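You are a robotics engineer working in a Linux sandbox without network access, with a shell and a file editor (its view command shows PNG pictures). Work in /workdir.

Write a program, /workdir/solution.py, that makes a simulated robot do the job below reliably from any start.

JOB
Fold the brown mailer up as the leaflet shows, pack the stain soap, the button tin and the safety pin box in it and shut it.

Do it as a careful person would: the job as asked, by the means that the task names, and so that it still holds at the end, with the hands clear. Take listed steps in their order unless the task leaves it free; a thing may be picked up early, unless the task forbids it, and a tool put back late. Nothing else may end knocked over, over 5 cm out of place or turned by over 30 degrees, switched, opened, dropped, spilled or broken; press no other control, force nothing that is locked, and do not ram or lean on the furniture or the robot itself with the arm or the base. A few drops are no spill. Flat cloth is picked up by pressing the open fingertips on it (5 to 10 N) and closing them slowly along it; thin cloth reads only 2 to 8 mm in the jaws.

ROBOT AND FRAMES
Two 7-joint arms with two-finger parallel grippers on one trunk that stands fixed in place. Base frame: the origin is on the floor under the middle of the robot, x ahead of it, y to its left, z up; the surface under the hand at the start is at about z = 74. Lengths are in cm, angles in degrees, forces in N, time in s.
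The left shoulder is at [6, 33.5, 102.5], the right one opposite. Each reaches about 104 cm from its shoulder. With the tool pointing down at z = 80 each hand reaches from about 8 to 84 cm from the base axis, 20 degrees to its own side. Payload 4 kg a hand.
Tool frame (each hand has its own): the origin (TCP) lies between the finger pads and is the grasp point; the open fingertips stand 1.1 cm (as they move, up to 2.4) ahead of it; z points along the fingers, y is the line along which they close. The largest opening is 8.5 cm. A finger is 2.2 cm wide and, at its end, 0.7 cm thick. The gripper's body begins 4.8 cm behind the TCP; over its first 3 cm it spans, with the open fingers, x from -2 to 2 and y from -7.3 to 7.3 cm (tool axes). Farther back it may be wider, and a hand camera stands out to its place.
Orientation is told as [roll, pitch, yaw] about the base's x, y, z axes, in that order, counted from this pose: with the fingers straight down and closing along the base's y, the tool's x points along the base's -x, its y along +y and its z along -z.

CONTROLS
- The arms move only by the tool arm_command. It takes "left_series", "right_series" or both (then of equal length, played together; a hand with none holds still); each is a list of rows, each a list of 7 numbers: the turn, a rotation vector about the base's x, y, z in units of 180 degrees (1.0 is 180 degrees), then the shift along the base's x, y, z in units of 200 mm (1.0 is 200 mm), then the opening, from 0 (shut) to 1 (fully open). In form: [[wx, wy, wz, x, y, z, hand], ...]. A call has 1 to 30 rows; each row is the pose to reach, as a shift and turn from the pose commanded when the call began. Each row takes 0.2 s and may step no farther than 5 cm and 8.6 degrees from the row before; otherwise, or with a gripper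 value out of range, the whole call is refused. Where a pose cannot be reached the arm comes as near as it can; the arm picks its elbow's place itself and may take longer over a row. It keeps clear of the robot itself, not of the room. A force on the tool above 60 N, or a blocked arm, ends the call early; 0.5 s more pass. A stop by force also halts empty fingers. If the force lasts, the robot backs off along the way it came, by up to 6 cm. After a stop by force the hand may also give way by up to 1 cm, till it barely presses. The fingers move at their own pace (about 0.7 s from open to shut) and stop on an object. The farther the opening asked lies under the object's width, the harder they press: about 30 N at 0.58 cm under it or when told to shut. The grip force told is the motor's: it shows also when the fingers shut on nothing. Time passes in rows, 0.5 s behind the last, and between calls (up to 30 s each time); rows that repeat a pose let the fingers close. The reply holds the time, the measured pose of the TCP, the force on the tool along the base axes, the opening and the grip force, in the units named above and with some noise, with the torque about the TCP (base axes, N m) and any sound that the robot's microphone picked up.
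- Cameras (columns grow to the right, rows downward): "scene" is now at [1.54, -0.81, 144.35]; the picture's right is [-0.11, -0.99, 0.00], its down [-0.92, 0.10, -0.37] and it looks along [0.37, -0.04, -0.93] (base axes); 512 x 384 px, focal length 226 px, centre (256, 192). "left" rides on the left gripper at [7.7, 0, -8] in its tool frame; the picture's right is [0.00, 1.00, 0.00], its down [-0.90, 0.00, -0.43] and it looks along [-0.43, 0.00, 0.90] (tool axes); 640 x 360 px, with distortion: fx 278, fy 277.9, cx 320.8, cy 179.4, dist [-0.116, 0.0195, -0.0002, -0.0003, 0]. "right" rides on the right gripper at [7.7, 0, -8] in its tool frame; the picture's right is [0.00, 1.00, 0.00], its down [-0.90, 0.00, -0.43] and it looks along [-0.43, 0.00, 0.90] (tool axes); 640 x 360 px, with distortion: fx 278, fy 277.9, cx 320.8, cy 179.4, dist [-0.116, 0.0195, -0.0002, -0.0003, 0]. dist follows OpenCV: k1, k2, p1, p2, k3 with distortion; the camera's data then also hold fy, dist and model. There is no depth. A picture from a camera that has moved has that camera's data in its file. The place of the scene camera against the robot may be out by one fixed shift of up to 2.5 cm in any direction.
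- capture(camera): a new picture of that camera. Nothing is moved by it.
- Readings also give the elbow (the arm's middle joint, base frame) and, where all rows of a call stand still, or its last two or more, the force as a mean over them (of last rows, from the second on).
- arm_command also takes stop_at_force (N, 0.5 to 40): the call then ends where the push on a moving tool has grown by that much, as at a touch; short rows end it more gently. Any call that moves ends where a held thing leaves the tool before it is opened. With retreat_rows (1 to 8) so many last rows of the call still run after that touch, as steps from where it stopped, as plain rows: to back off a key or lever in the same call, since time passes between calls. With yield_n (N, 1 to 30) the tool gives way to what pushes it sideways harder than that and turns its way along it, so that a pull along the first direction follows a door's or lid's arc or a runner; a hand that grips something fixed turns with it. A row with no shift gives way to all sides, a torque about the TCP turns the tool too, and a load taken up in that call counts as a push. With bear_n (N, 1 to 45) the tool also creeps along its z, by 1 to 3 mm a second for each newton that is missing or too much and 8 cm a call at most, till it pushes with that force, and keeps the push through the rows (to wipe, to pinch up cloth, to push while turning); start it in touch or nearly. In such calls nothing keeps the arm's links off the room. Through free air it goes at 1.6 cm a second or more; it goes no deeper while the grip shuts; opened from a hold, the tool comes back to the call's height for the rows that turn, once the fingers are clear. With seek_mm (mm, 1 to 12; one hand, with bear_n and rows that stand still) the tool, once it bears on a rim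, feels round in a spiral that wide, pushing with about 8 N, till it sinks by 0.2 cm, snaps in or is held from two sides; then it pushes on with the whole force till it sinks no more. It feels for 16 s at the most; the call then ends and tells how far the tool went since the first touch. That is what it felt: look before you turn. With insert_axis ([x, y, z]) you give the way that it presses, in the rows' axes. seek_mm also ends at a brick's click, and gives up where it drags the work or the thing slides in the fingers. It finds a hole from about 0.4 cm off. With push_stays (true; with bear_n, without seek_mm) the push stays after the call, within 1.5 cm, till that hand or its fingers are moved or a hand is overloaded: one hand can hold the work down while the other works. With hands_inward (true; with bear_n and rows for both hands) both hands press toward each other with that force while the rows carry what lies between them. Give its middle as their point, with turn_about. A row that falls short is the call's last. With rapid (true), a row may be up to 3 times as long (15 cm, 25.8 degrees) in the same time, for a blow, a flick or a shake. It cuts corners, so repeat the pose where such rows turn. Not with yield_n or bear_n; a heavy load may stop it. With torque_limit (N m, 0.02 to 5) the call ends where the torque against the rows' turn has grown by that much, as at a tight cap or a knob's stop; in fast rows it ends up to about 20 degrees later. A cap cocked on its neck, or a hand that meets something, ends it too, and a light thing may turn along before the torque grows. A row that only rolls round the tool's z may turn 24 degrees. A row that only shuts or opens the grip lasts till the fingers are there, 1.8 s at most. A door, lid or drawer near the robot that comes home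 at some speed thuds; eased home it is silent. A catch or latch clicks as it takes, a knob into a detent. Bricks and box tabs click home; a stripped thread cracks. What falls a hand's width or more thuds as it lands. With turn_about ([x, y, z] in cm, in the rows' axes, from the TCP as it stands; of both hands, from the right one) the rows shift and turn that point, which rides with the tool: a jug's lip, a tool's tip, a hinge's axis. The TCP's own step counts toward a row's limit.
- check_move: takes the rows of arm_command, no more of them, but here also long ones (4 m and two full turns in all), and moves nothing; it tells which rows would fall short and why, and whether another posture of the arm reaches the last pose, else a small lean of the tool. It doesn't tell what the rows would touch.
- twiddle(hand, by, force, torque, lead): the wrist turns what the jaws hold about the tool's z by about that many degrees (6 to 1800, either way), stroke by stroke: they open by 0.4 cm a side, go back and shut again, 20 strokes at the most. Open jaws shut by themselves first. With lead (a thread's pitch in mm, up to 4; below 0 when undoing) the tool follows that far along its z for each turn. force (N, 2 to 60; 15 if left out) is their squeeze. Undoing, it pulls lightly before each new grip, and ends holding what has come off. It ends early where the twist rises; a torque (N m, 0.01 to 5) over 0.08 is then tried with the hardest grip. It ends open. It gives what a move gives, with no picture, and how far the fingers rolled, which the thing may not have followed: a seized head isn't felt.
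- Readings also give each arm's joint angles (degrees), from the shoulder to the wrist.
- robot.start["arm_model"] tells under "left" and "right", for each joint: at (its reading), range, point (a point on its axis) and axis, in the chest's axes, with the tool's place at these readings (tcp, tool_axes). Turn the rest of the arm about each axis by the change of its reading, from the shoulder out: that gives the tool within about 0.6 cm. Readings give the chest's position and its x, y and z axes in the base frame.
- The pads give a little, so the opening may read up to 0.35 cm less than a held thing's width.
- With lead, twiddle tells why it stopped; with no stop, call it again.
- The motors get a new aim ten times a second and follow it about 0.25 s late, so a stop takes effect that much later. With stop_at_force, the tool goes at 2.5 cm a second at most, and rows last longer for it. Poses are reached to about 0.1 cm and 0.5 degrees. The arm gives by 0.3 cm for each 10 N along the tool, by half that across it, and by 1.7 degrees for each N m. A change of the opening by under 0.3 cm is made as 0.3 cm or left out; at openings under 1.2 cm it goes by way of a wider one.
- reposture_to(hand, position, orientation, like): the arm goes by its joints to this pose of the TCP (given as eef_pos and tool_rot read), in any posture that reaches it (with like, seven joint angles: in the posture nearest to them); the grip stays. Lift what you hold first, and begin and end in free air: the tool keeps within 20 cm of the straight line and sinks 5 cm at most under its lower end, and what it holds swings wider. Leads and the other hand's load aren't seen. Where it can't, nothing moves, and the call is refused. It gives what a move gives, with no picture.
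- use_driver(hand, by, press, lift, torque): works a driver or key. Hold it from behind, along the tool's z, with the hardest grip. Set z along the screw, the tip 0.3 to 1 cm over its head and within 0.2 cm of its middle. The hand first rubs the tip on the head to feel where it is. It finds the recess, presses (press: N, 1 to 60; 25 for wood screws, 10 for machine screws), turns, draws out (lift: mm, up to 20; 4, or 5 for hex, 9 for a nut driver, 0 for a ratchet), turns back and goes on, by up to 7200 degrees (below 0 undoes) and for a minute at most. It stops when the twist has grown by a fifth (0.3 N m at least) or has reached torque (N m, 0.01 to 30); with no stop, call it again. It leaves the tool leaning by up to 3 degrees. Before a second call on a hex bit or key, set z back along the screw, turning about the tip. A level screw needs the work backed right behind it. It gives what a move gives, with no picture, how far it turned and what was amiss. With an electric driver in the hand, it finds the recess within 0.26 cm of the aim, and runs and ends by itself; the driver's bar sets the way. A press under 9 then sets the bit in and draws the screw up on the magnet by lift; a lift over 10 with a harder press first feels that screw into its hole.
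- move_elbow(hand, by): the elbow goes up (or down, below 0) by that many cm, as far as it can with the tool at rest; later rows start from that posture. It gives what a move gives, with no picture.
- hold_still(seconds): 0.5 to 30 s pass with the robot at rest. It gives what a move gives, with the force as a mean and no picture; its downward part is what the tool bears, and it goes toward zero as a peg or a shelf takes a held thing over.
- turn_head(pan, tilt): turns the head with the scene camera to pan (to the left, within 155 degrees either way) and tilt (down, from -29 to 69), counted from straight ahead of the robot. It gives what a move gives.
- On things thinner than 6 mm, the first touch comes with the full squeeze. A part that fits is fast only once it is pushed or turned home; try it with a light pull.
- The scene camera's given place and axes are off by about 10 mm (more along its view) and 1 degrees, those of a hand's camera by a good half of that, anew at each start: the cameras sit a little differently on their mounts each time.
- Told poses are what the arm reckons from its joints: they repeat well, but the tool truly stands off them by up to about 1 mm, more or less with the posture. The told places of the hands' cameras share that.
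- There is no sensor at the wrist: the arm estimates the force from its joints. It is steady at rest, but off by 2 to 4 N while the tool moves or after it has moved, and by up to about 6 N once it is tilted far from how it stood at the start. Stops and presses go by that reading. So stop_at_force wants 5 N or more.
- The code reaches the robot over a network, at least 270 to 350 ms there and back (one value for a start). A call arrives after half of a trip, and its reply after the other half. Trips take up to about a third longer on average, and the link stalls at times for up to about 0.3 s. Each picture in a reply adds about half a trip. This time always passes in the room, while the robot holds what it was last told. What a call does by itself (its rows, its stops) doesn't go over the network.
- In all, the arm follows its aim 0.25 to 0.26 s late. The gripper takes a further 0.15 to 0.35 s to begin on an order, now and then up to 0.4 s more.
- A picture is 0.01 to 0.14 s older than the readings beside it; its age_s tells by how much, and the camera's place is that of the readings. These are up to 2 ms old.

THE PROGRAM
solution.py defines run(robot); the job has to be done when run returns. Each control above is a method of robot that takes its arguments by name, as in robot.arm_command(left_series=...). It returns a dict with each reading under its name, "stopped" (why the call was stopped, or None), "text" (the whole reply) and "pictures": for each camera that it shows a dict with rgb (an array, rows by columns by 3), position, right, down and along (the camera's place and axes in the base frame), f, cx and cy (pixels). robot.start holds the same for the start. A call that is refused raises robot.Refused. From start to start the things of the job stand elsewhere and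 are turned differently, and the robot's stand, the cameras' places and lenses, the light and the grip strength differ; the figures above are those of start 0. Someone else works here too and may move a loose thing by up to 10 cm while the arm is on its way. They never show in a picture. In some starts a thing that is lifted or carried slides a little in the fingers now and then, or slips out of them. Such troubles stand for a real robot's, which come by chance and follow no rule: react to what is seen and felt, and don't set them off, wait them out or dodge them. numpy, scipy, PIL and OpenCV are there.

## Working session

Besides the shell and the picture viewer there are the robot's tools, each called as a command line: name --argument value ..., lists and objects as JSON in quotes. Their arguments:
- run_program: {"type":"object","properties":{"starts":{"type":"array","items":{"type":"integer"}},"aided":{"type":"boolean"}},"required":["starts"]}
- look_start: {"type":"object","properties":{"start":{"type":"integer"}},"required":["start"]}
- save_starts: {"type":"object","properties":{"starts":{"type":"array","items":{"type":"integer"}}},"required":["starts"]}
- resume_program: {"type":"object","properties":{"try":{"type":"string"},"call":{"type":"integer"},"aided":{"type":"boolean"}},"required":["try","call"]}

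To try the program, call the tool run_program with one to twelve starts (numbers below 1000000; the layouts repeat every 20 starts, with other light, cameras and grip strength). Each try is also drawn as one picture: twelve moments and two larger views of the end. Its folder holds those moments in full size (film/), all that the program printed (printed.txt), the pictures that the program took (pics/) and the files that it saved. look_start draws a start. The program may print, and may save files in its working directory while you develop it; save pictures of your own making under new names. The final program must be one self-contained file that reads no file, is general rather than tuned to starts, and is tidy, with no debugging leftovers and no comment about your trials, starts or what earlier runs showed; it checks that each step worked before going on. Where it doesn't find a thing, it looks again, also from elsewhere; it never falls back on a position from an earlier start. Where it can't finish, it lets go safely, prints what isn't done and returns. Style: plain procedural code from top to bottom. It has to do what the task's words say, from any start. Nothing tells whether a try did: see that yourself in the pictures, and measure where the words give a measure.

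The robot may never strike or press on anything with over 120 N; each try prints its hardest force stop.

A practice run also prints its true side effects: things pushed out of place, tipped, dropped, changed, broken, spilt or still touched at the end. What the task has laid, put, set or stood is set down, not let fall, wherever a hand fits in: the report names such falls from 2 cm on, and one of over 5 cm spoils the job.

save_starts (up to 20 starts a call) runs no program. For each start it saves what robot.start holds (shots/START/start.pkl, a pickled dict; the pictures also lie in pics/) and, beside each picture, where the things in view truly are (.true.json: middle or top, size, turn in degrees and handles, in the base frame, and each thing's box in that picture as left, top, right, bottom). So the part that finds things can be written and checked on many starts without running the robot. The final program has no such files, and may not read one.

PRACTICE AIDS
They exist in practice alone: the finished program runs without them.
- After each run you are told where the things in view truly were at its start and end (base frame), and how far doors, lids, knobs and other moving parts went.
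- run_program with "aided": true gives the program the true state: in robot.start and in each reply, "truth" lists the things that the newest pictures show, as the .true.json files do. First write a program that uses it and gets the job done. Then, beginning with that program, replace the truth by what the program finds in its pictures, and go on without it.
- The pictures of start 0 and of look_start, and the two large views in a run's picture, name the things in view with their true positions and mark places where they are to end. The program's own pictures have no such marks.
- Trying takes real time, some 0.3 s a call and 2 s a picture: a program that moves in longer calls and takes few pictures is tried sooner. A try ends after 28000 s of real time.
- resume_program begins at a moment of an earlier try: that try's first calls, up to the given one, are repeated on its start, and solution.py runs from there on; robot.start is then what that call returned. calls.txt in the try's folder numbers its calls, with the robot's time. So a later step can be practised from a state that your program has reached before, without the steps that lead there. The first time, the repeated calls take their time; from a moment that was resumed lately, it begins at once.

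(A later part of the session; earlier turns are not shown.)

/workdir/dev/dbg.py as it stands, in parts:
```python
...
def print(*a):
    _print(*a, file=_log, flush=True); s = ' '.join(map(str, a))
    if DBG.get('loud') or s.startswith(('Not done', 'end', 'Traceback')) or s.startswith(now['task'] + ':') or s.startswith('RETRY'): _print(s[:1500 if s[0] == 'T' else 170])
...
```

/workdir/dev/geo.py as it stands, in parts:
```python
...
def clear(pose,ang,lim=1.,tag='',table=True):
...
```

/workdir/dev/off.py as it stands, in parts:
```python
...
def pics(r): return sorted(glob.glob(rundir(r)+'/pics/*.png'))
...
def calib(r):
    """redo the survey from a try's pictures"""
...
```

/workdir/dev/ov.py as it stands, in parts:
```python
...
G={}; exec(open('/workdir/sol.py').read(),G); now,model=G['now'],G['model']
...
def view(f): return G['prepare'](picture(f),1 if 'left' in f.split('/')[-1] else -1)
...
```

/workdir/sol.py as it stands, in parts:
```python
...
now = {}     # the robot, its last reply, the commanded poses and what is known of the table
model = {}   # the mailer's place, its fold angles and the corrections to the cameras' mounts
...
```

View /workdir/v/m.png

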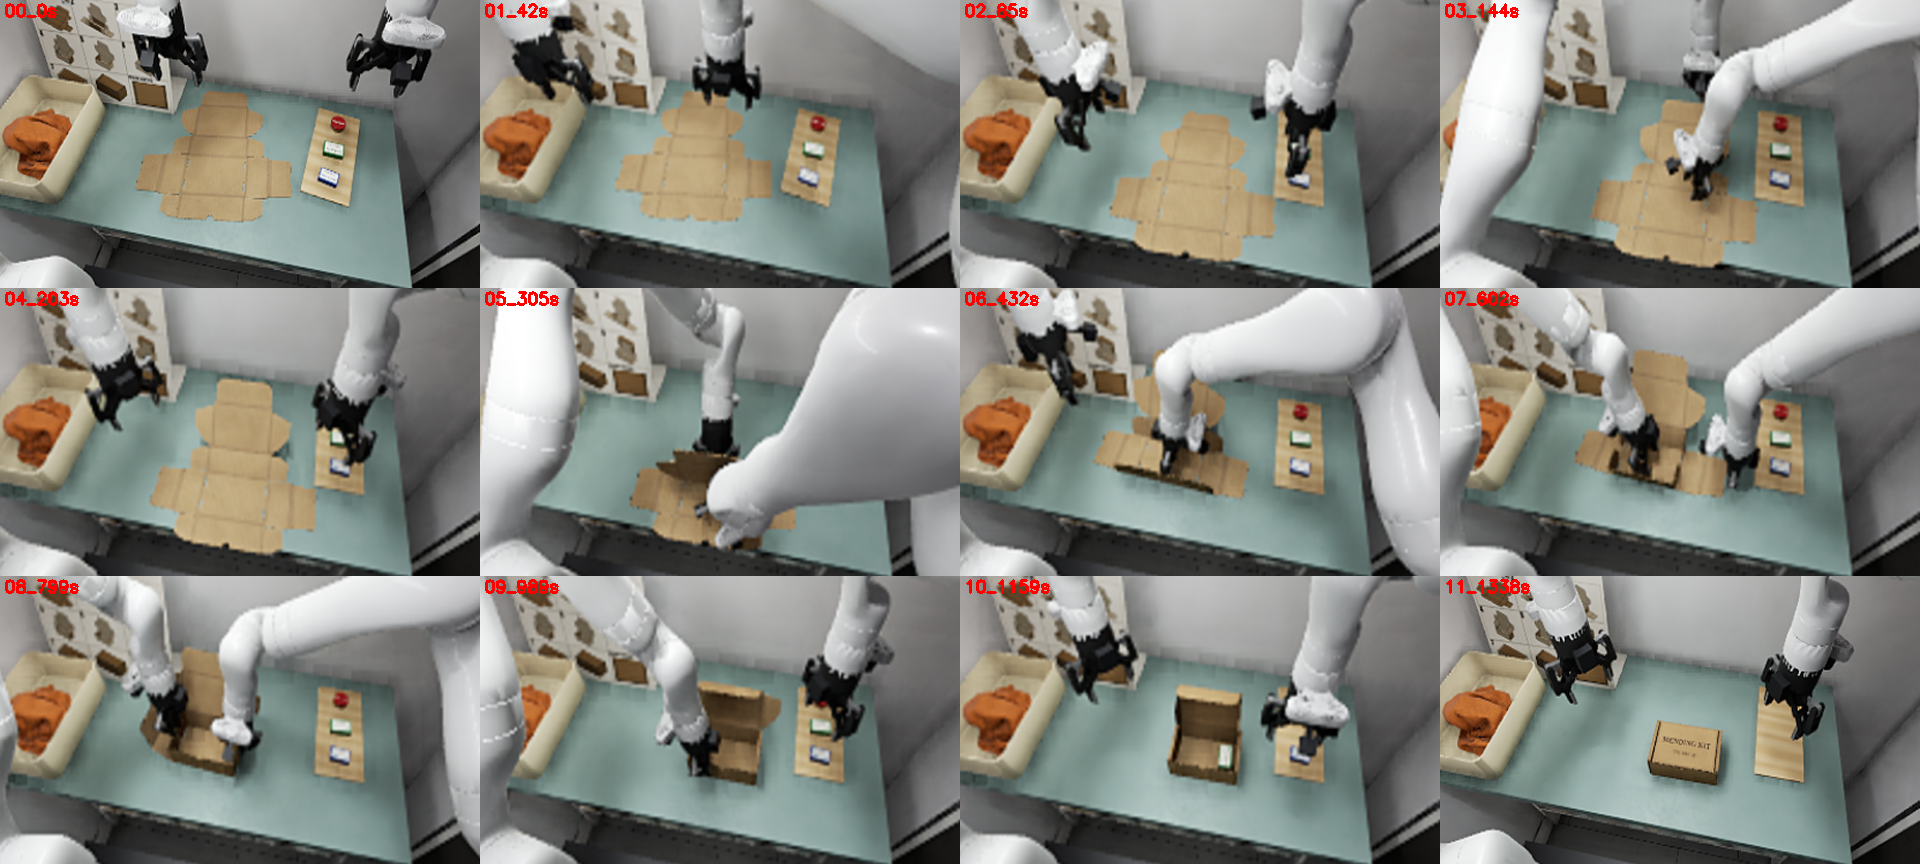

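```bash
cd /workdir/dev; cat > tmap.py <<'EOF'
from off import *
import multiprocessing as mp
def one(r):
    calib(r); fs=[f for f in pics(r) if '/000_' not in f][:8]
    G['map_table']([view(f) for f in fs])
    return r,dict(model),now['room'],now['edge']
if __name__=='__main__':
    rs=[f'089_start{s}' for s in range(80,90)]+[f'098_start{s}' for s in range(130,140)]+[f'090_start{s}' for s in range(90,100)]
    pickle.dump(mp.Pool(4).map(one,rs),open('maps.pkl','wb'))
EOF
python3 tmap.py; cat > tplan.py <<'EOF'
from off import *
vec=G['vec']
def room(x,y,yaw,beside=()):
    s=G['outline_points']({**model,'x':x,'y':y,'yaw':yaw})[0]; s=np.vstack([s[s[:,2]<82]]+[[(x,y+v,74)] for v in beside])
    return G['sample'](now['room'],G['map_cells'](s[None])).min()
for r,m,rm,e in pickle.load(open('maps.pkl','rb')):
    model.clear(); model.update(m); now.update(room=rm,edge=e); o=f"{r[4:]:9} e{e:.0f} ({m['x']:.0f},{m['y']:.0f},{m['yaw']:3.0f}) r{room(m['x'],m['y'],m['yaw']):.1f}"
    start=vec(m['x'],m['y'],m['yaw'])
    for x,b in ((max(e+10.5,31),(0,)),(min(43,e+20),(-25.5,36))):
        goal=vec(x,G['best_place'](x,b),0); way=G['best_way'](start,goal)
        lag=.15*(goal-start)+np.clip(goal-start,(-.3,-.3,-2),(.3,.3,2))
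        o+=f" | y{goal[1]:5.1f} room {room(*goal,b):4.1f} way {min(room(*p) for p in way):4.1f} over {room(*(goal+lag)):4.1f}"
        start=goal; model.update(back=73,lid=-10)
    print(o)
EOF
python3 tplan.py
```

```text
start80   e20 (34,12,-26) r2.6 | y 12.5 room  2.7 way  2.6 over  3.4 | y 15.5 room  2.5 way  3.0 over  5.3
start81   e25 (36,21,-15) r8.9 | y 15.0 room  2.6 way  2.6 over  1.4 | y 18.5 room  2.7 way  2.7 over  5.5
start82   e25 (46,12,-26) r0.0 | y 11.5 room  2.8 way  2.1 over  2.9 | y 13.5 room  2.0 way  2.9 over  5.3
start83   e25 (35,16, -2) r4.0 | y 14.5 room  2.7 way  2.7 over  2.3 | y 17.0 room  2.6 way  2.9 over  5.9
start84   e20 (40,18, -2) r-0.1 | y 14.0 room  2.6 way  1.8 over  2.1 | y 17.0 room  2.6 way  2.6 over  6.0
start85   e25 (37,12,-23) r1.8 | y 16.0 room  2.7 way  2.3 over  3.6 | y 17.5 room  2.5 way  2.8 over  5.2
start86   e25 (44,24,-30) r0.5 | y 25.0 room  2.6 way  1.1 over  3.4 | y 28.0 room  2.5 way  2.6 over  5.2
start87   e25 (39,4,-22) r0.8 | y 10.0 room  5.0 way  1.7 over  2.4 | y  9.0 room  1.5 way  4.3 over  3.8
start88   e25 (35,21, -0) r2.8 | y 21.0 room  2.7 way  2.7 over  2.7 | y 24.0 room  1.6 way  2.6 over  4.0
start89   e25 (40,9,-16) r4.0 | y 10.0 room  5.0 way  3.6 over  3.5 | y  8.0 room  1.8 way  3.2 over  2.7
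start130  e25 (44,27,-32) r1.2 | y 19.5 room  2.7 way  2.6 over  1.7 | y 23.5 room  2.5 way  2.9 over  4.7
start131  e24 (46,19, 27) r0.4 | y 14.0 room  2.7 way  1.4 over  3.8 | y 18.0 room  2.5 way  2.9 over  4.2
start132  e25 (34,20,  7) r2.7 | y 17.5 room  2.7 way  2.7 over  1.9 | y 18.5 room  1.5 way  2.8 over  4.2
start133  e24 (43,20,  6) r2.8 | y 11.5 room  2.5 way  2.0 over  2.5 | y 21.0 room  2.5 way  2.5 over  6.9
start134  e25 (37,29,  2) r4.1 | y 19.0 room  2.9 way  2.9 over  1.6 | y 22.5 room  2.7 way  3.0 over  4.7
start135  e25 (38,13, -1) r3.8 | y 10.0 room  7.2 way  4.1 over  6.6 | y 10.0 room  4.9 way  7.2 over  7.2
start136  e25 (38,18, 30) r1.9 | y 16.5 room  2.7 way  2.3 over  2.3 | y 18.5 room  2.5 way  2.9 over  5.3
start137  e20 (37,15,-21) r4.8 | y 12.0 room  2.6 way  2.6 over  2.0 | y 15.5 room  2.5 way  2.5 over  6.0
start138  e19 (40,21,-23) r1.6 | y 10.0 room  4.6 way  2.2 over  3.7 | y 16.5 room  2.7 way  2.7 over  4.0
start139  e20 (31,17, -6) r4.1 | y 15.0 room  2.7 way  2.7 over  2.0 | y 16.0 room  2.5 way  2.8 over  5.5
start90   e25 (44,26,-32) r1.0 | y 19.5 room  2.7 way  2.5 over  1.8 | y 23.0 room  2.5 way  2.9 over  4.5
start91   e25 (46,18, 26) r0.5 | y 14.5 room  2.6 way  1.4 over  2.8 | y 18.5 room  2.6 way  2.7 over  4.3
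start92   e25 (34,20,  7) r3.4 | y 17.5 room  2.7 way  2.7 over  2.0 | y 19.0 room  2.0 way  2.8 over  4.7
start93   e25 (43,20,  7) r3.0 | y 16.0 room  2.6 way  2.3 over  4.9 | y 21.5 room  2.5 way  2.8 over  6.3
start94   e24 (37,29,  3) r-0.2 | y 18.5 room  2.7 way -0.4 over  2.2 | y 22.5 room  2.7 way -0.3 over  4.7
start95   e25 (38,13, -2) r3.9 | y 10.0 room  7.4 way  4.2 over  7.1 | y 10.0 room  5.2 way  7.7 over  7.7
start96   e25 (38,18, 30) r1.3 | y 17.0 room  2.7 way  2.1 over  2.3 | y 19.0 room  2.6 way  2.9 over  5.5
start97   e20 (37,15,-21) r4.4 | y 12.5 room  2.8 way  2.8 over  2.5 | y 15.5 room  2.5 way  2.9 over  6.0
start98   e19 (40,21,-23) r2.0 | y 10.0 room  4.9 way  2.6 over  4.1 | y 16.0 room  2.7 way  2.7 over  3.9
start99   e20 (30,17, -7) r4.3 | y 15.0 room  2.7 way  2.7 over  2.0 | y 16.0 room  2.8 way  2.8 over  5.6
```

```bash
cd /workdir; ls; ls src dev; wc -l src/*; cat mk.sh; cat src/a_*.py
```

```text
__pycache__
dev
mk.sh
mont.py
pics
res.sh
runs
shots
sol.py
solution.py
src
src_075
src_078
src_079
src_083
src_088
src_090
src_098
start0
tab.py
tab2.py
tab3.py
v
dev:
_state.py
arm.py
dbg.py
e1.py
e10.py
e11.py
e12.py
e13.py
e14.py
e15.py
e16.py
e17.py
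e18.py
e19.py
e2.py
e20.py
e21.py
e22.py
e23.py
e24.py
e25.py
e26.py
e27.py
e28.py
e29.py
e3.py
e30.py
e31.py
e32.py
e33.py
e34.py
e35.py
e36.py
e4.py
e5.py
e6.py
e7.py
e8.py
e9.py
ed.py
geo.py
gt.py
gt2.py
gv.py
kin.py
lay.pkl
lay.py
lib.py
lib2.py
maps.pkl
mock.py
mock_more.py
off.py
once.py
ov.py
p1.py
p2.py
p3.py
p4.py
p5.py
p6.py
sc.py
scan.py
scan2.py
st.py
t1.py
t132.py
t133.py
t2.py
t3.py
t4.py
t98.py
tmap.py
tplan.py
trace.py
verify.py
vis.py
x.py
x2.py

src:
a_base.py
b_see.py
c_fold.py
d_pack.py
e_run.py
  355 src/a_base.py
  318 src/b_see.py
  521 src/c_fold.py
  374 src/d_pack.py
   73 src/e_run.py
 1641 total
#!/bin/sh
# ./mk.sh [extra files] -> sol.py (final program) and solution.py (with extras appended)
cat src/[a-e]_*.py > sol.py; cat sol.py "$@" > solution.py; python3 -m py_compile solution.py
"""Folds a flat mailer blank, packs three small goods into it and shuts it.

Places on the mailer are given in its own frame: u runs from the front wall toward the lid, v to the
left and z up from the table. Lengths are in cm and angles in degrees. A pose of a hand is a list
[position, rotation, opening]; None keeps what the hand has.
"""
import re
from contextlib import suppress

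import cv2
import numpy as np
from scipy.optimize import least_squares
from scipy.spatial.transform import Rotation

LEFT, RIGHT = 1, -1
NAME = {LEFT: 'left', RIGHT: 'right'}
TABLE = 74.0
CARD = 0.3
STROKE = 8.5
PAD_WIDE, PAD_THICK = 1.05, 0.65
DOWN = np.diag([-1.0, 1.0, -1.0])
JOINT_RANGE = np.array([(-175, -20, -175, 2, -175, 0, -175), (175, 126, 175, 145, 175, 117, 175)], float)

now = {}     # the robot, its last reply, the commanded poses and what is known of the table
model = {}   # the mailer's place, its fold angles and the corrections to the cameras' mounts


class Stuck(Exception):
    """A step cannot go on as it stands."""


# ---------------------------------------------------------------- geometry

def vec(*values):
    return np.array(values, float)


def unit(v):
    return np.asarray(v, float) / np.linalg.norm(v)


def sin(angle):
    return np.sin(np.radians(angle))


def cos(angle):
    return np.cos(np.radians(angle))


def turn(axis, angle):
    return cv2.Rodrigues(unit(axis) * np.radians(angle))[0]


def through(keys, steps):
    """Points on the straight lines from each key to the next."""
    return [point for a, b in zip(keys, keys[1:]) for point in np.linspace(a, b, steps + 1)[1:]]


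def compose(tilt_x, tilt_y, yaw):
    return Rotation.from_rotvec([tilt_x, tilt_y, 0], degrees=True).as_matrix() @ turn([0, 0, 1], yaw) @ DOWN


def decompose(rotation, side):
    """The inverse of compose, with the yaw in the range that this arm's last joint covers."""
    axis = np.cross(rotation[:, 2], [0, 0, 1])
    length = np.linalg.norm(axis)
    tilt = axis / max(length, 1e-9) * np.arctan2(length, -rotation[2, 2])
    flat = Rotation.from_rotvec(-tilt).as_matrix() @ rotation @ DOWN
    lowest = 130 * side - 180
    yaw = (np.degrees(np.arctan2(flat[1, 0], flat[0, 0])) - lowest) % 360 + lowest
    return vec(*np.degrees(tilt[:2]), yaw)


def box_axes():
    return turn([0, 0, 1], model['yaw'])


def box_origin():
    return vec(model['x'], model['y'], TABLE)


def lean(to_u, to_v, yaw):
    """A tool whose wrist leans toward u and v; at yaw 0 its camera is on the front wall's side."""
    return box_axes() @ compose(-to_v, to_u, yaw)


def aim(to_wrist, to_camera):
    z = -unit(to_wrist)
    x = unit(to_camera - z * np.dot(to_camera, z))
    return box_axes() @ np.column_stack([x, np.cross(z, x), z])


def finger_length(opening):
    """How far the fingertips stand ahead of the tool's origin."""
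    return np.interp(opening, [0, .2, .35, .5, .65, .8, 1], [2.37, 2.36, 2.29, 2.15, 1.95, 1.68, 1.1])


def at(u, v, z, rotation, opening=0, offset=(0, 0, 0)):
    """The pose that puts the fingertips' middle, moved by offset in tool axes, on a place of the mailer."""
    point = box_origin() + box_axes() @ vec(u, v, z)
    return [point - rotation @ (vec(0, 0, finger_length(opening)) + offset), rotation, opening]


def against(point, normal, rotation, opening=0):
    """The pose that puts the fingertips' leading corner on a face with this normal."""
    lead = np.clip(-8 * rotation.T @ box_axes() @ normal, -1, 1)
    corner = vec(PAD_WIDE * lead[0], (PAD_THICK + opening * STROKE / 2) * lead[1], 0)
    return at(*point, rotation, opening, corner)


def upon(u, v, z, rotation, opening=0):
    """The pose that puts the fingertips' lower edge at the height z."""
    return at(u, v, z, rotation, opening, vec(PAD_WIDE * np.clip(-8 * rotation[2, 0], -1, 1), 0, 0))


# ---------------------------------------------------------------- the blank

def both_sides(half):
    return half + [(u, -v) for u, v in reversed(half)]


def blank_panels():
    """For each panel: the panel it hangs on, a point and the axis of its crease, and its flat outline."""
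    ear = [(5.95, 8.95), (5.95, 14.2), (10.2, 14.2), (11.5, 11.7), (11.7, 8.95)]
    wing = [(12.1, 8.2), (12.9, 10.2), (14, 11.8), (15.3, 13), (16.7, 13.6), (20.4, 13.6), (22.3, 8.2)]
    outer = [(-5.85, 9.3), (-5.85, 15.65), (5.85, 15.65), (5.85, 9.3)]
    top = [(-5.45, 15.65), (-5.45, 16.3), (5.45, 16.3), (5.45, 15.65)]
    inner = [(5.4, 16.3), (5.2, 22.45), (4, 22.45), (4, 22.8), (2, 22.8), (2, 22.45)]
    inner += [(-u, v) for u, v in reversed(inner)]
    tuck = [(22.9, 7.75), (26.6, 7.75), (28, 7.15), (28.6, 5.75)]
    panels = {'floor': (None, None, None, both_sides([(-5.65, 9.3), (5.65, 9.3)])),
              'front': ('floor', (-5.65, 0), (0, 1, 0), both_sides([(-11.9, 8.9), (-5.65, 8.9)])),
              'back': ('floor', (5.65, 0), (0, -1, 0), both_sides([(5.65, 8.9), (11.95, 8.9)])),
              'lid': ('back', (11.95, 0), (0, -1, 0), both_sides([(11.95, 8.2), (22.9, 8.2)])),
              'tuck': ('lid', (22.9, 0), (0, -1, 0), both_sides(tuck))}
    for side in NAME:
        for name, parent, crease, outline in (('front ear', 'front', 8.95, [(-u, v) for u, v in ear]),
                                              ('back ear', 'back', 8.95, ear),
                                              ('wing', 'lid', 8.2, wing),
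                                              ('outer', 'floor', 9.3, outer),
                                              ('top', ('outer', side), 15.65, top),
                                              ('inner', ('top', side), 16.3, inner)):
            panels[name, side] = (parent, (0, side * crease), (side, 0, 0), [(u, side * v) for u, v in outline])
    return panels


PANELS = blank_panels()


def panel_frames(folds):
    frames = {'floor': (np.eye(3), np.zeros(3))}
    for name, (parent, crease, axis, _) in PANELS.items():
        if parent:
            rotation, pivot = turn(axis, folds.get(name, 0)), vec(*crease, CARD / 2)
            base, shift = frames[parent]
            frames[name] = base @ rotation, base @ (pivot - rotation @ pivot) + shift
    return frames


def outside(name, folds, u, v, gap=0):
    """Where the blank's underside point (u, v) gets to with these folds, and the normal there."""
    rotation, shift = panel_frames(folds)[name]
    return rotation @ vec(u, v, -gap) + shift, -rotation[:, 2]


# ---------------------------------------------------------------- moving the arms

def reading(side, name):
    return np.array(now['reply'][f'{NAME[side]}_{name}'], float)


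def measured(side):
    rotation = Rotation.from_euler('xyz', reading(side, 'tool_rot'), degrees=True).as_matrix() @ DOWN
    return reading(side, 'eef_pos'), rotation


def fingertip(side):
    position, rotation = measured(side)
    return box_axes().T @ (position + rotation[:, 2] * finger_length(now[side][2]) - box_origin())


def turn_between(start, end, side):
    change = decompose(end, side) - decompose(start, side)
    if abs(change[2]) > 335:
        change[2] -= 360 * np.sign(change[2])
    return change


def blend(start, end, share, side):
    angles = decompose(start[1], side) + turn_between(start[1], end[1], side) * share
    return [start[0] + (end[0] - start[0]) * share, compose(*angles), end[2]]


def rows_between(start, end, speed, side):
    change = turn_between(start[1], end[1], side)
    angle = np.linalg.norm(change[:2]) + abs(change[2])
    return max(1, int(np.ceil(max(np.linalg.norm(end[0] - start[0]) / speed, angle / 8.2) - 1e-6)))


def plan_rows(paths, speed):
    """Cuts the hands' paths into rows that the robot takes, pose by pose and in step with each other."""
    rows = {side: [now[side]] for side in paths}
    for index in range(max(map(len, paths.values()))):
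        legs = {}
        for side, path in paths.items():
            start, goal = rows[side][-1], path[min(index, len(path) - 1)]
            legs[side] = start, [old if new is None else new for old, new in zip(start, goal)]
        count = max(rows_between(*legs[side], speed, side) for side in paths)
        for side in paths:
            rows[side] += [blend(*legs[side], (k + 1) / count, side) for k in range(count)]
    return {side: rows[side][1:] for side in paths}


def send(rows, options):
    """Sends each hand's rows in one call. Returns why they ended early, or ''."""
    series = {}
    for side in rows:
        position, rotation, _ = now[side]
        series[NAME[side] + '_series'] = [
            [*(Rotation.from_matrix(r @ rotation.T).as_rotvec() / np.pi).tolist(),
             *((p - position) / 20).tolist(), float(np.clip(o, 0, 1))] for p, r, o in rows[side]]
    reply = now['reply'] = now['robot'].arm_command(**series, **options)
    now['clicks'] += reply['text'].count('click')
    short = re.search(r'\(row \d+: [^;]*; short by [\d.]+ cm and [\d.]+ degrees\)', reply['text'])
    for side in rows:
        now[side] = [*measured(side), rows[side][-1][2]] if short else rows[side][-1]
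    if reply['stopped']:    # after a stop the robot counts from where both hands really are
        now.update({side: [*measured(side), now[side][2]] for side in NAME})
    return reply['stopped'] or (short[0] if short else '')


def move(paths, speed=4.0, loaded=False, **options):
    """Runs one path for each hand named, at speed cm a row at most. It goes on after a harmless stop."""
    rows = plan_rows(paths, speed)
    idle = {side: [now[side]] * 2 for side in NAME if side not in paths}
    for _ in range(30):
        if not any(rows.values()):
            return
        stop = send({side: series[:30] for side, series in rows.items()}, options)
        short = re.search(r'^\(row .* by ([\d.]+) cm and ([\d.]+) degrees', stop)
        nearly = bool(short) and float(short[1]) < 1.5 and float(short[2]) < 6
        if not stop:
            rows = {side: series[30:] for side, series in rows.items()}
        elif nearly or 'left the tool' in stop and not loaded:
            if any(np.linalg.norm(now[side][0] - idle[side][0][0]) > .15 for side in idle):
                send(plan_rows(idle, 1), {})
            done = int(re.search(r'row (\d+)', stop)[1]) - (not nearly)
            rows = plan_rows({side: series[done:] or [now[side]] for side, series in rows.items()}, 4.9)
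        elif 'as much as was asked' in stop:
            return
        else:
            raise Stuck(stop)
    raise Stuck('the arm keeps stopping')


def go(side, path, **options):
    move({side: path}, **options)


def grip(side, width):
    """Sets the fingers and returns the width that they come to."""
    go(side, [[None, None, width / STROKE]] * 5)
    return float(reading(side, 'gripper_width'))


def wait(seconds):
    now['reply'] = now['robot'].hold_still(seconds=seconds)


def drawn_back(pose, distance):
    return [pose[0] - pose[1][:, 2] * distance, pose[1], pose[2]]


def raised(pose, height):
    return [pose[0] + vec(0, 0, height), pose[1], pose[2]]


def arm_places(side, angles):
    """The tool's position and rotation for these joint angles, and a point on each joint and its axis."""
    arm = now['robot'].start['arm_model'][NAME[side]]
    rotation, shift, points, lines = np.eye(3), vec(*now['reply']['chest position']), [], []
    for axis, point, change in zip(arm['axis'], np.array(arm['point']), angles - arm['at']):
        points.append(rotation @ point + shift)
        lines.append(rotation @ axis)
        step = turn(axis, change)
        rotation, shift = rotation @ step, rotation @ (point - step @ point) + shift
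    return rotation @ arm['tcp'] + shift, rotation @ np.transpose(arm['tool_axes']), np.array(points), np.array(lines)


def follow(side, angles, pose):
    """The joint angles that reach a pose nearby with the least motion from these."""
    for _ in range(3):
        tool, axes, points, lines = arm_places(side, angles)
        error = np.r_[pose[0] - tool, 30 * cv2.Rodrigues(pose[1] @ axes.T)[0][:, 0]]
        slopes = np.hstack([np.cross(lines, tool - points), 30 * lines])
        angles = angles + np.degrees(slopes @ np.linalg.solve(slopes.T @ slopes + np.eye(6), error))
    return angles


def swing_elbow(side, swivel):
    """Turns the elbow to stand swivel degrees outward of straight up, the tool staying where it is."""
    position, rotation, _ = now[side]

    def misfit(angles):
        tool, axes, points, _ = arm_places(side, angles)
        line, elbow = unit(points[5] - points[1]), points[3] - points[1]
        up = unit(vec(0, 0, 1) - line * line[2])
        outward = np.degrees(np.arctan2(side * elbow @ np.cross(up, line), elbow @ up))
        return np.r_[tool - position, 20 * (axes - rotation).ravel(), .1 * (outward - swivel)]

    angles = reading(side, 'joint angles')
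    if abs(misfit(angles)[-1]) > .5 or angles[5] < 0 or np.linalg.norm(measured(side)[0] - position) > .15:
        guesses = np.clip(angles, *JOINT_RANGE), vec(0, 30, 0, 100, 0, 55, -90), vec(0, 30, 0, 100, 0, 55, 90)
        fits = (least_squares(misfit, guess, bounds=JOINT_RANGE, x_scale=50, ftol=1e-4) for guess in guesses)
        like = next((found.x for found in fits if found.cost < .05), angles)
        orientation = Rotation.from_matrix(rotation @ DOWN).as_euler('xyz', degrees=True)
        try:
            now['reply'] = now['robot'].reposture_to(hand=NAME[side], position=position.tolist(),
                                                     orientation=orientation.tolist(), like=like.tolist())
        except now['robot'].Refused:
            now['reply'] = now['robot'].move_elbow(hand=NAME[side], by=20)


def rest_pose(side, yaw=230):
    """Beside the mailer and above it; at the usual yaw the camera looks across it."""
    return at(max(0, 39 - model['x']), 22 * side, 21, lean(0, 0, yaw * side), 1)


def rest(*sides):
    move({side: [rest_pose(side)] for side in sides})


def ready(left, right):
    """Gives each hand, where it rests, the yaw and the elbow's swivel that the next step needs."""
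    wanted = {LEFT: left, RIGHT: right}
    move({side: [rest_pose(side, yaw * side)] for side, (yaw, _) in wanted.items()})
    for side, (_, swivel) in wanted.items():
        swing_elbow(side, swivel)


def press(side, u, v, rotation, opening, force, height=14):
    """Holds the mailer down with the fingertips."""
    go(side, [upon(u, v, height, rotation, opening), upon(u, v, 1.3, rotation, opening)])
    wanted, z = reading(side, 'wrist_force')[2] + force, CARD - .7
    for _ in range(4):
        go(side, [upon(u, v, z, rotation, opening)] * 2, speed=.5)
        lacking = wanted - reading(side, 'wrist_force')[2]
        if lacking < 4:
            return
        z -= min(.55, lacking / 25)


def lift_off(side, height=18):
    go(side, [raised(now[side], height)])
    rest(side)
```

```bash
cd /workdir; cat src/b_see.py
```

```text
# ---------------------------------------------------------------- seeing

VIEW_SIZE = (800, 450)


def outline_samples(outline):
    """Points along a panel's outline, and the outline's direction at each."""
    corners = np.array(outline, float)
    points, directions = [], []
    for a, b in zip(corners, np.roll(corners, -1, axis=0)):
        count = int(round(np.linalg.norm(b - a) / .7))
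        points += [vec(*(a + (b - a) * (k + .5) / count), 0) for k in range(count)]
        directions += [vec(*unit(b - a), 0)] * count
    return np.array(points), np.array(directions)


SAMPLES = {name: outline_samples(panel[3]) for name, panel in PANELS.items()}


def prepare(picture, side):
    """A view without lens distortion or colour cast; its tone is 1 on card, -1 on the table, 0 if dark."""
    lens = np.array([[picture['f'], 0, picture['cx'] - .5], [0, picture['fy'], picture['cy'] - .5], [0, 0, 1]])
    pinhole = np.array([[picture['f'], 0, VIEW_SIZE[0] / 2], [0, picture['f'], VIEW_SIZE[1] / 2], [0, 0, 1]])
    maps = cv2.initUndistortRectifyMap(lens, np.array(picture['dist']), None, pinhole, VIEW_SIZE, cv2.CV_32FC1)
    rgb = cv2.GaussianBlur(cv2.remap(picture['rgb'].astype(np.float32), *maps, cv2.INTER_LINEAR), (0, 0), .8) + 1
    tint = np.log(rgb / rgb[..., 1:2])
    lit = rgb.max(axis=2) > 50
    if ('cast', side) not in now:
        table = lit & (tint[..., 0] < -.07) & (rgb[..., 1] > 80)
        if table.sum() > 10000:
            now['cast', side] = np.median(tint[table], axis=0) - vec(-.165, 0, -.03)
    tint = (tint - now.get(('cast', side), 0)).astype(np.float32)
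    return {'side': side, 'f': picture['f'], 'eye': np.array(picture['position']), 'tint': tint, 'rgb': rgb,
            'axes': np.column_stack([picture['right'], picture['down'], picture['along']]),
            'tone': np.clip(tint[..., 0] / .1, -1, 1) * lit}


def take_view(side):
    return prepare(now['robot'].capture(camera=NAME[side])['pictures'][NAME[side]], side)


def camera(view, state):
    """The camera's place, axes and focal length, with the corrections to its mount."""
    mount = vec(*(state['mount', view['side'], k] for k in range(7)))
    axes = view['axes'] @ cv2.Rodrigues(np.radians(mount[3:6]))[0]
    return view['eye'] + view['axes'] @ mount[:3], axes, view['f'] * (1 + mount[6] / 100)


def project(view, state, points):
    eye, axes, focal = camera(view, state)
    local = (points - eye) @ axes
    return local[..., :2] / np.maximum(local[..., 2:], 1) * focal + np.array(VIEW_SIZE) / 2


def sample(image, pixels):
    grid = pixels.astype(np.float32).reshape(-1, pixels.shape[-2], 2)
    return cv2.remap(image, grid, None, cv2.INTER_LINEAR).reshape(pixels.shape[:-1])


def world_frames(state):
    axes, origin = turn([0, 0, 1], state['yaw']), vec(state['x'], state['y'], TABLE)
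    return {name: (axes @ rotation, axes @ shift + origin) for name, (rotation, shift) in panel_frames(state).items()}


def outline_points(state):
    """All outline samples in the base frame: on the underside, on the top side, and a step further along."""
    parts = []
    for name, (rotation, shift) in world_frames(state).items():
        points, directions = SAMPLES[name]
        parts.append(np.stack([points, points + vec(0, 0, CARD), points + .1 * directions]) @ rotation.T + shift)
    return np.concatenate(parts, axis=1)


def silhouette(view, state):
    mask = np.zeros(VIEW_SIZE[::-1], np.uint8)
    for name, (rotation, shift) in world_frames(state).items():
        for z in (0, CARD):
            corners = np.array([(u, v, z) for u, v in PANELS[name][3]]) @ rotation.T + shift
            cv2.fillPoly(mask, [np.round(project(view, state, corners) * 8).astype(np.int32)], 1, shift=3)
    return mask


def match_outline(view, state, window):
    """Pairs the model's silhouette with card-to-table edges up to window pixels from it.

    Returns the paired samples with their normals and aims, and the number of samples that the
    picture contradicts.
    """
    under, over, along = project(view, state, outline_points(state))
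    normal = (along - under)[:, ::-1] * (1, -1)
    normal /= np.linalg.norm(normal, axis=1, keepdims=True) + 1e-9
    mask = silhouette(view, state).astype(np.float32)
    middle = (under + over) / 2
    ahead, behind = sample(mask, middle + 3.5 * normal), sample(mask, middle - 3.5 * normal)
    normal *= np.sign(behind - ahead)[:, None]
    face = (((over - under) * normal).sum(axis=1) > 0).astype(int)
    pixels = np.where(face[:, None], over, under)
    steps = np.arange(-window - 3, window + 4)
    profile = sample(view['tone'], pixels[:, None] + steps[:, None] * normal[:, None])
    drop = profile[:, :-6] - profile[:, 6:]
    best = np.argmax(drop - .3 * abs(steps[3:-3]) / window, axis=1)
    on_rim = abs(behind - ahead) > .9
    paired = np.flatnonzero(on_rim & (drop[np.arange(len(best)), best] > 1.4))
    crossing = profile[paired[:, None], best[paired, None] + np.arange(7)]
    card = (crossing - crossing[:, -1:]) / (crossing[:, :1] - crossing[:, -1:])
    distance = steps[best[paired]] + card.sum(axis=1) - .5
    aims = (pixels[paired] * normal[paired]).sum(axis=1) + distance
    wrong = on_rim & ((profile[:, 0] < -.6) | (profile[:, window + 3:].min(axis=1) > .6))
    return (face[paired], paired), normal[paired], aims, wrong.sum()


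def fit(views, spread):
    """Refines the entries of the model named in spread, which tells how far each may be off.

    Returns the new model and the share of its visible outline that the views bear out.
    """
    names = list(spread)
    prior, width = vec(*(model[name] for name in names)), vec(*spread.values())
    values = prior.copy()

    def misfit(trial, matches):
        state = {**model, **dict(zip(names, trial))}
        points = outline_points(state)
        return np.concatenate([(project(view, state, points[index]) * normal).sum(axis=1) - aims
                               for view, (index, normal, aims, _) in zip(views, matches)])

    for window in (18, 12, 8, 5, 3, 3):
        matches = [match_outline(view, {**model, **dict(zip(names, values))}, window) for view in views]
        errors = misfit(values, matches)
        slopes = np.column_stack([(misfit(values + step, matches) - errors) / .01 for step in .01 * np.eye(len(names))])
        change = np.zeros(len(names))
        for _ in range(4):
            weighted = slopes.T * .3 / (1 + ((errors + slopes @ change) / (window / 4)) ** 2)
            change = -np.linalg.solve(weighted @ slopes + np.diag(width ** -2),
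                                      weighted @ errors + (values - prior) / width ** 2)
        values += change
    good, bad = (abs(errors) < 2.5).sum(), sum(match[3] for match in matches)
    return {**model, **dict(zip(names, values))}, good / (good + bad + 8)


def search_place(views, distance, angle):
    """Tries the mailer at all places within this distance and turn, and keeps the one most on card."""
    points = []
    for name, (rotation, shift) in panel_frames(model).items():
        rim = SAMPLES[name][0]
        points += list((.85 * rim[::4] + .15 * rim.mean(axis=0)) @ rotation.T + shift)
    steps = np.arange(-distance, distance + .1, 1.3)
    places = box_origin() + np.array([(x, y, 0) for x in steps for y in steps])
    scores = {}
    for yaw in model['yaw'] + np.arange(-angle, angle + .1, 4):
        cloud = places[:, None] + np.array(points) @ turn([0, 0, 1], yaw).T
        score = sum(sample(view['tone'], project(view, model, cloud)).sum(axis=1) for view in views)
        scores[(*places[score.argmax(), :2], yaw)] = score.max()
    model.update(zip(('x', 'y', 'yaw'), max(scores, key=scores.get)))


def search_folds(views, names):
    """Tries each of these creases at all angles, and keeps the one whose silhouette covers the card best."""
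    gains = [np.where(view['tone'] == 0, 0, view['tone'] - .3).astype(np.float32) for view in views]

    def score(name, angle):
        state = {**model, name: angle}
        covered = sum(cv2.sumElems(gain * silhouette(view, state))[0] for view, gain in zip(views, gains))
        return covered - 3 * abs(angle - model[name])

    for name in names * min(len(names), 2):
        model[name] = max(range(-6, 100, 6), key=lambda angle: score(name, angle))


def locate(views, enough=.75):
    """Updates the mailer's place and folds from these views. The creases in work may stand at any angle."""
    believed, unsure = {**model, **now['locked']}, list(now['creases'])
    loose = [name for name in PANELS if (believed[name] or name in unsure) and name not in now['locked']]
    spread = {'x': 2, 'y': 2, 'yaw': 5, **dict.fromkeys(loose, 5)}
    best, most = believed, 0
    for search in (False, True):
        model.update(believed)
        if search:
            search_place(views, 14, 32)
        for _ in range(2):
            search_folds(views, unsure)
            state, share = fit(views, spread)
            model.update(state)
            if share > most:
                best, most = state, share
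            if share > .93:
                break
        if most > .88:
            break
    model.update(best if most > enough else believed)
    return most > enough


def look():
    """Finds the mailer from the rest poses, or else from further out."""
    if locate([take_view(LEFT), take_view(RIGHT)]):
        return
    for u, v, yaw in ((-8, 19, 180), (-4, 20, 90)):
        move({side: [at(u, v * side, 27, lean(0, 0, yaw * side), 1)] for side in NAME})
        found = locate([take_view(LEFT), take_view(RIGHT)])
        rest(LEFT, RIGHT)
        if found:
            return
    raise Stuck('the mailer is not to be seen')


# ---------------------------------------------------------------- the first survey

MAP_X, MAP_Y = np.arange(5, 95, .5), np.arange(-70, 90, .5)


def park_pose(side):
    return [vec(42, 13 + 33 * side, TABLE + 24), compose(0, 0, 180 * side), 1]


def unwind():
    """Parks the hands, each rolling the way that takes its last joint away from the end of its range."""
    paths = {}
    for side in NAME:
        way = side * np.sign(reading(side, 'joint angles')[6])
        positions = np.linspace(now[side][0], park_pose(side)[0], 13)
        paths[side] = [[position, compose(0, 0, 15 * k * way), 1] for k, position in enumerate(positions)]
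    move(paths)
    for side in NAME:
        swing_elbow(side, 5)


def find_blank(views):
    """Finds the flat blank anywhere in front of the robot."""
    mounts = {('mount', side, k): .5 for side in NAME for k in range(6)}
    for shift in (0, 15, 2):
        model.update(x=40, y=15, yaw=0)
        if shift:
            move({side: [[vec(46, shift + 22 * side, TABLE + 27), compose(0, 0, 180), 1]] for side in NAME})
            views = [take_view(LEFT), take_view(RIGHT)]
        search_place(views, 26, 60)
        state, share = fit(views, {'x': 3, 'y': 3, 'yaw': 5, **mounts})
        if share > .75:
            model.update(state)
            return
    raise Stuck('the mailer is not to be seen')


def calibrate():
    """Looks at the blank from all round, to learn how the cameras sit on the hands. Returns the views."""
    views = []
    for side in NAME:
        move({hand: [park_pose(hand)] for hand in NAME})
        for x, y, z, to_x, to_y, yaw in ((-3, 0, 24, 0, 0, 15), (3, 0, 14, 0, 15, 90),
                                         (10, 2, 23, -8, 0, 180), (2, 8, 17, 0, 12, 255)):
            position = vec(38 + x, np.clip(model['y'], 10, 16 + 4 * side) + y * side, TABLE + z)
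            go(side, [[position, compose(-to_y * side, to_x, yaw * side), 1]])
            views.append(take_view(side))
    mounts = {('mount', side, k): .7 if k < 6 else .3 for side in NAME for k in range(7)}
    state, _ = fit(views, {'x': 3, 'y': 3, 'yaw': 5, **mounts})
    model.update(state)
    if min(fit([view], {'x': .01})[1] for view in views) < .75:
        return None
    return views


def map_table(views):
    """Notes the table's front edge and how far each place on it is from the things that stand there."""
    grid = np.stack([*np.meshgrid(MAP_X, MAP_Y, indexing='ij'), np.full((len(MAP_X), len(MAP_Y)), TABLE)], axis=2)
    table, card = np.zeros(grid.shape[:2], bool), np.zeros(grid.shape[:2], np.uint8)
    for view in views:
        table |= sample(view['tone'], project(view, model, grid)) < -.8
    table = cv2.morphologyEx(table.astype(np.uint8), cv2.MORPH_OPEN, np.ones((3, 3)))
    now['edge'] = MAP_X[np.argmax(table.sum(axis=1) > 30)] - .25
    for name, (rotation, shift) in world_frames(model).items():
        corners = np.array([(u, v, 0) for u, v in PANELS[name][3]]) @ rotation.T + shift
        cv2.fillPoly(card, [np.round(map_cells(corners)).astype(np.int32)], 1)
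    free = cv2.morphologyEx(table | card, cv2.MORPH_CLOSE, np.ones((5, 5)))
    free[MAP_X < now['edge'] + 1] = 1
    now['room'] = (cv2.distanceTransform(free, cv2.DIST_L2, 5) - cv2.distanceTransform(1 - free, cv2.DIST_L2, 5)) / 2


def map_cells(points):
    return (points[..., 1::-1] - (MAP_Y[0], MAP_X[0])) * 2


def survey():
    """Finds the blank, calibrates the hand cameras on it and maps the table."""
    views = [prepare(now['robot'].start['pictures'][NAME[side]], side) for side in NAME]
    unwind()
    for _ in range(3):
        model.update({('mount', side, k): 0 for side in NAME for k in range(7)})
        find_blank(views)
        views = calibrate()
        move({side: [park_pose(side)] for side in NAME})
        if views:
            map_table(views)
            rest(LEFT, RIGHT)
            return
        views = [take_view(LEFT), take_view(RIGHT)]
    raise Stuck('the cameras do not agree on where the mailer is')


def best_place(x, beside):
    """The y that leaves most room for the mailer, squared up at x, and for hands at the v's beside it."""
    shape = outline_points({**model, 'x': x, 'y': 0, 'yaw': 0})[0]
    shape = np.vstack([shape[shape[:, 2] < TABLE + 8], [(x, v, TABLE) for v in beside]])
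    options = np.arange(-10, 45, .5)
    room = sample(now['room'], map_cells(shape + options[:, None, None] * vec(0, 1, 0))).min(axis=1)
    return options[np.argmax(np.minimum(room, 2.5) - .02 * abs(options - 10))]


def best_way(start, goal):
    """Places from start to goal that keep the mailer clearest of the other things on the table."""
    def clearance(way):
        shapes = [outline_points({**model, 'x': x, 'y': y, 'yaw': yaw})[0] for x, y, yaw in way]
        lows = [shape[None, shape[:, 2] < TABLE + 8] for shape in shapes]
        return sum(min(2, sample(now['room'], map_cells(low)).min()) for low in lows)

    shares = (.5, .5, .5), (1, .5, 0), (1, 0, 0), (1, 1, 0), (0, 1, 0), (0, 0, 1), (0, 1, 1)
    return max((through([start, start + (goal - start) * share, goal], 6) for share in shares), key=clearance)
```

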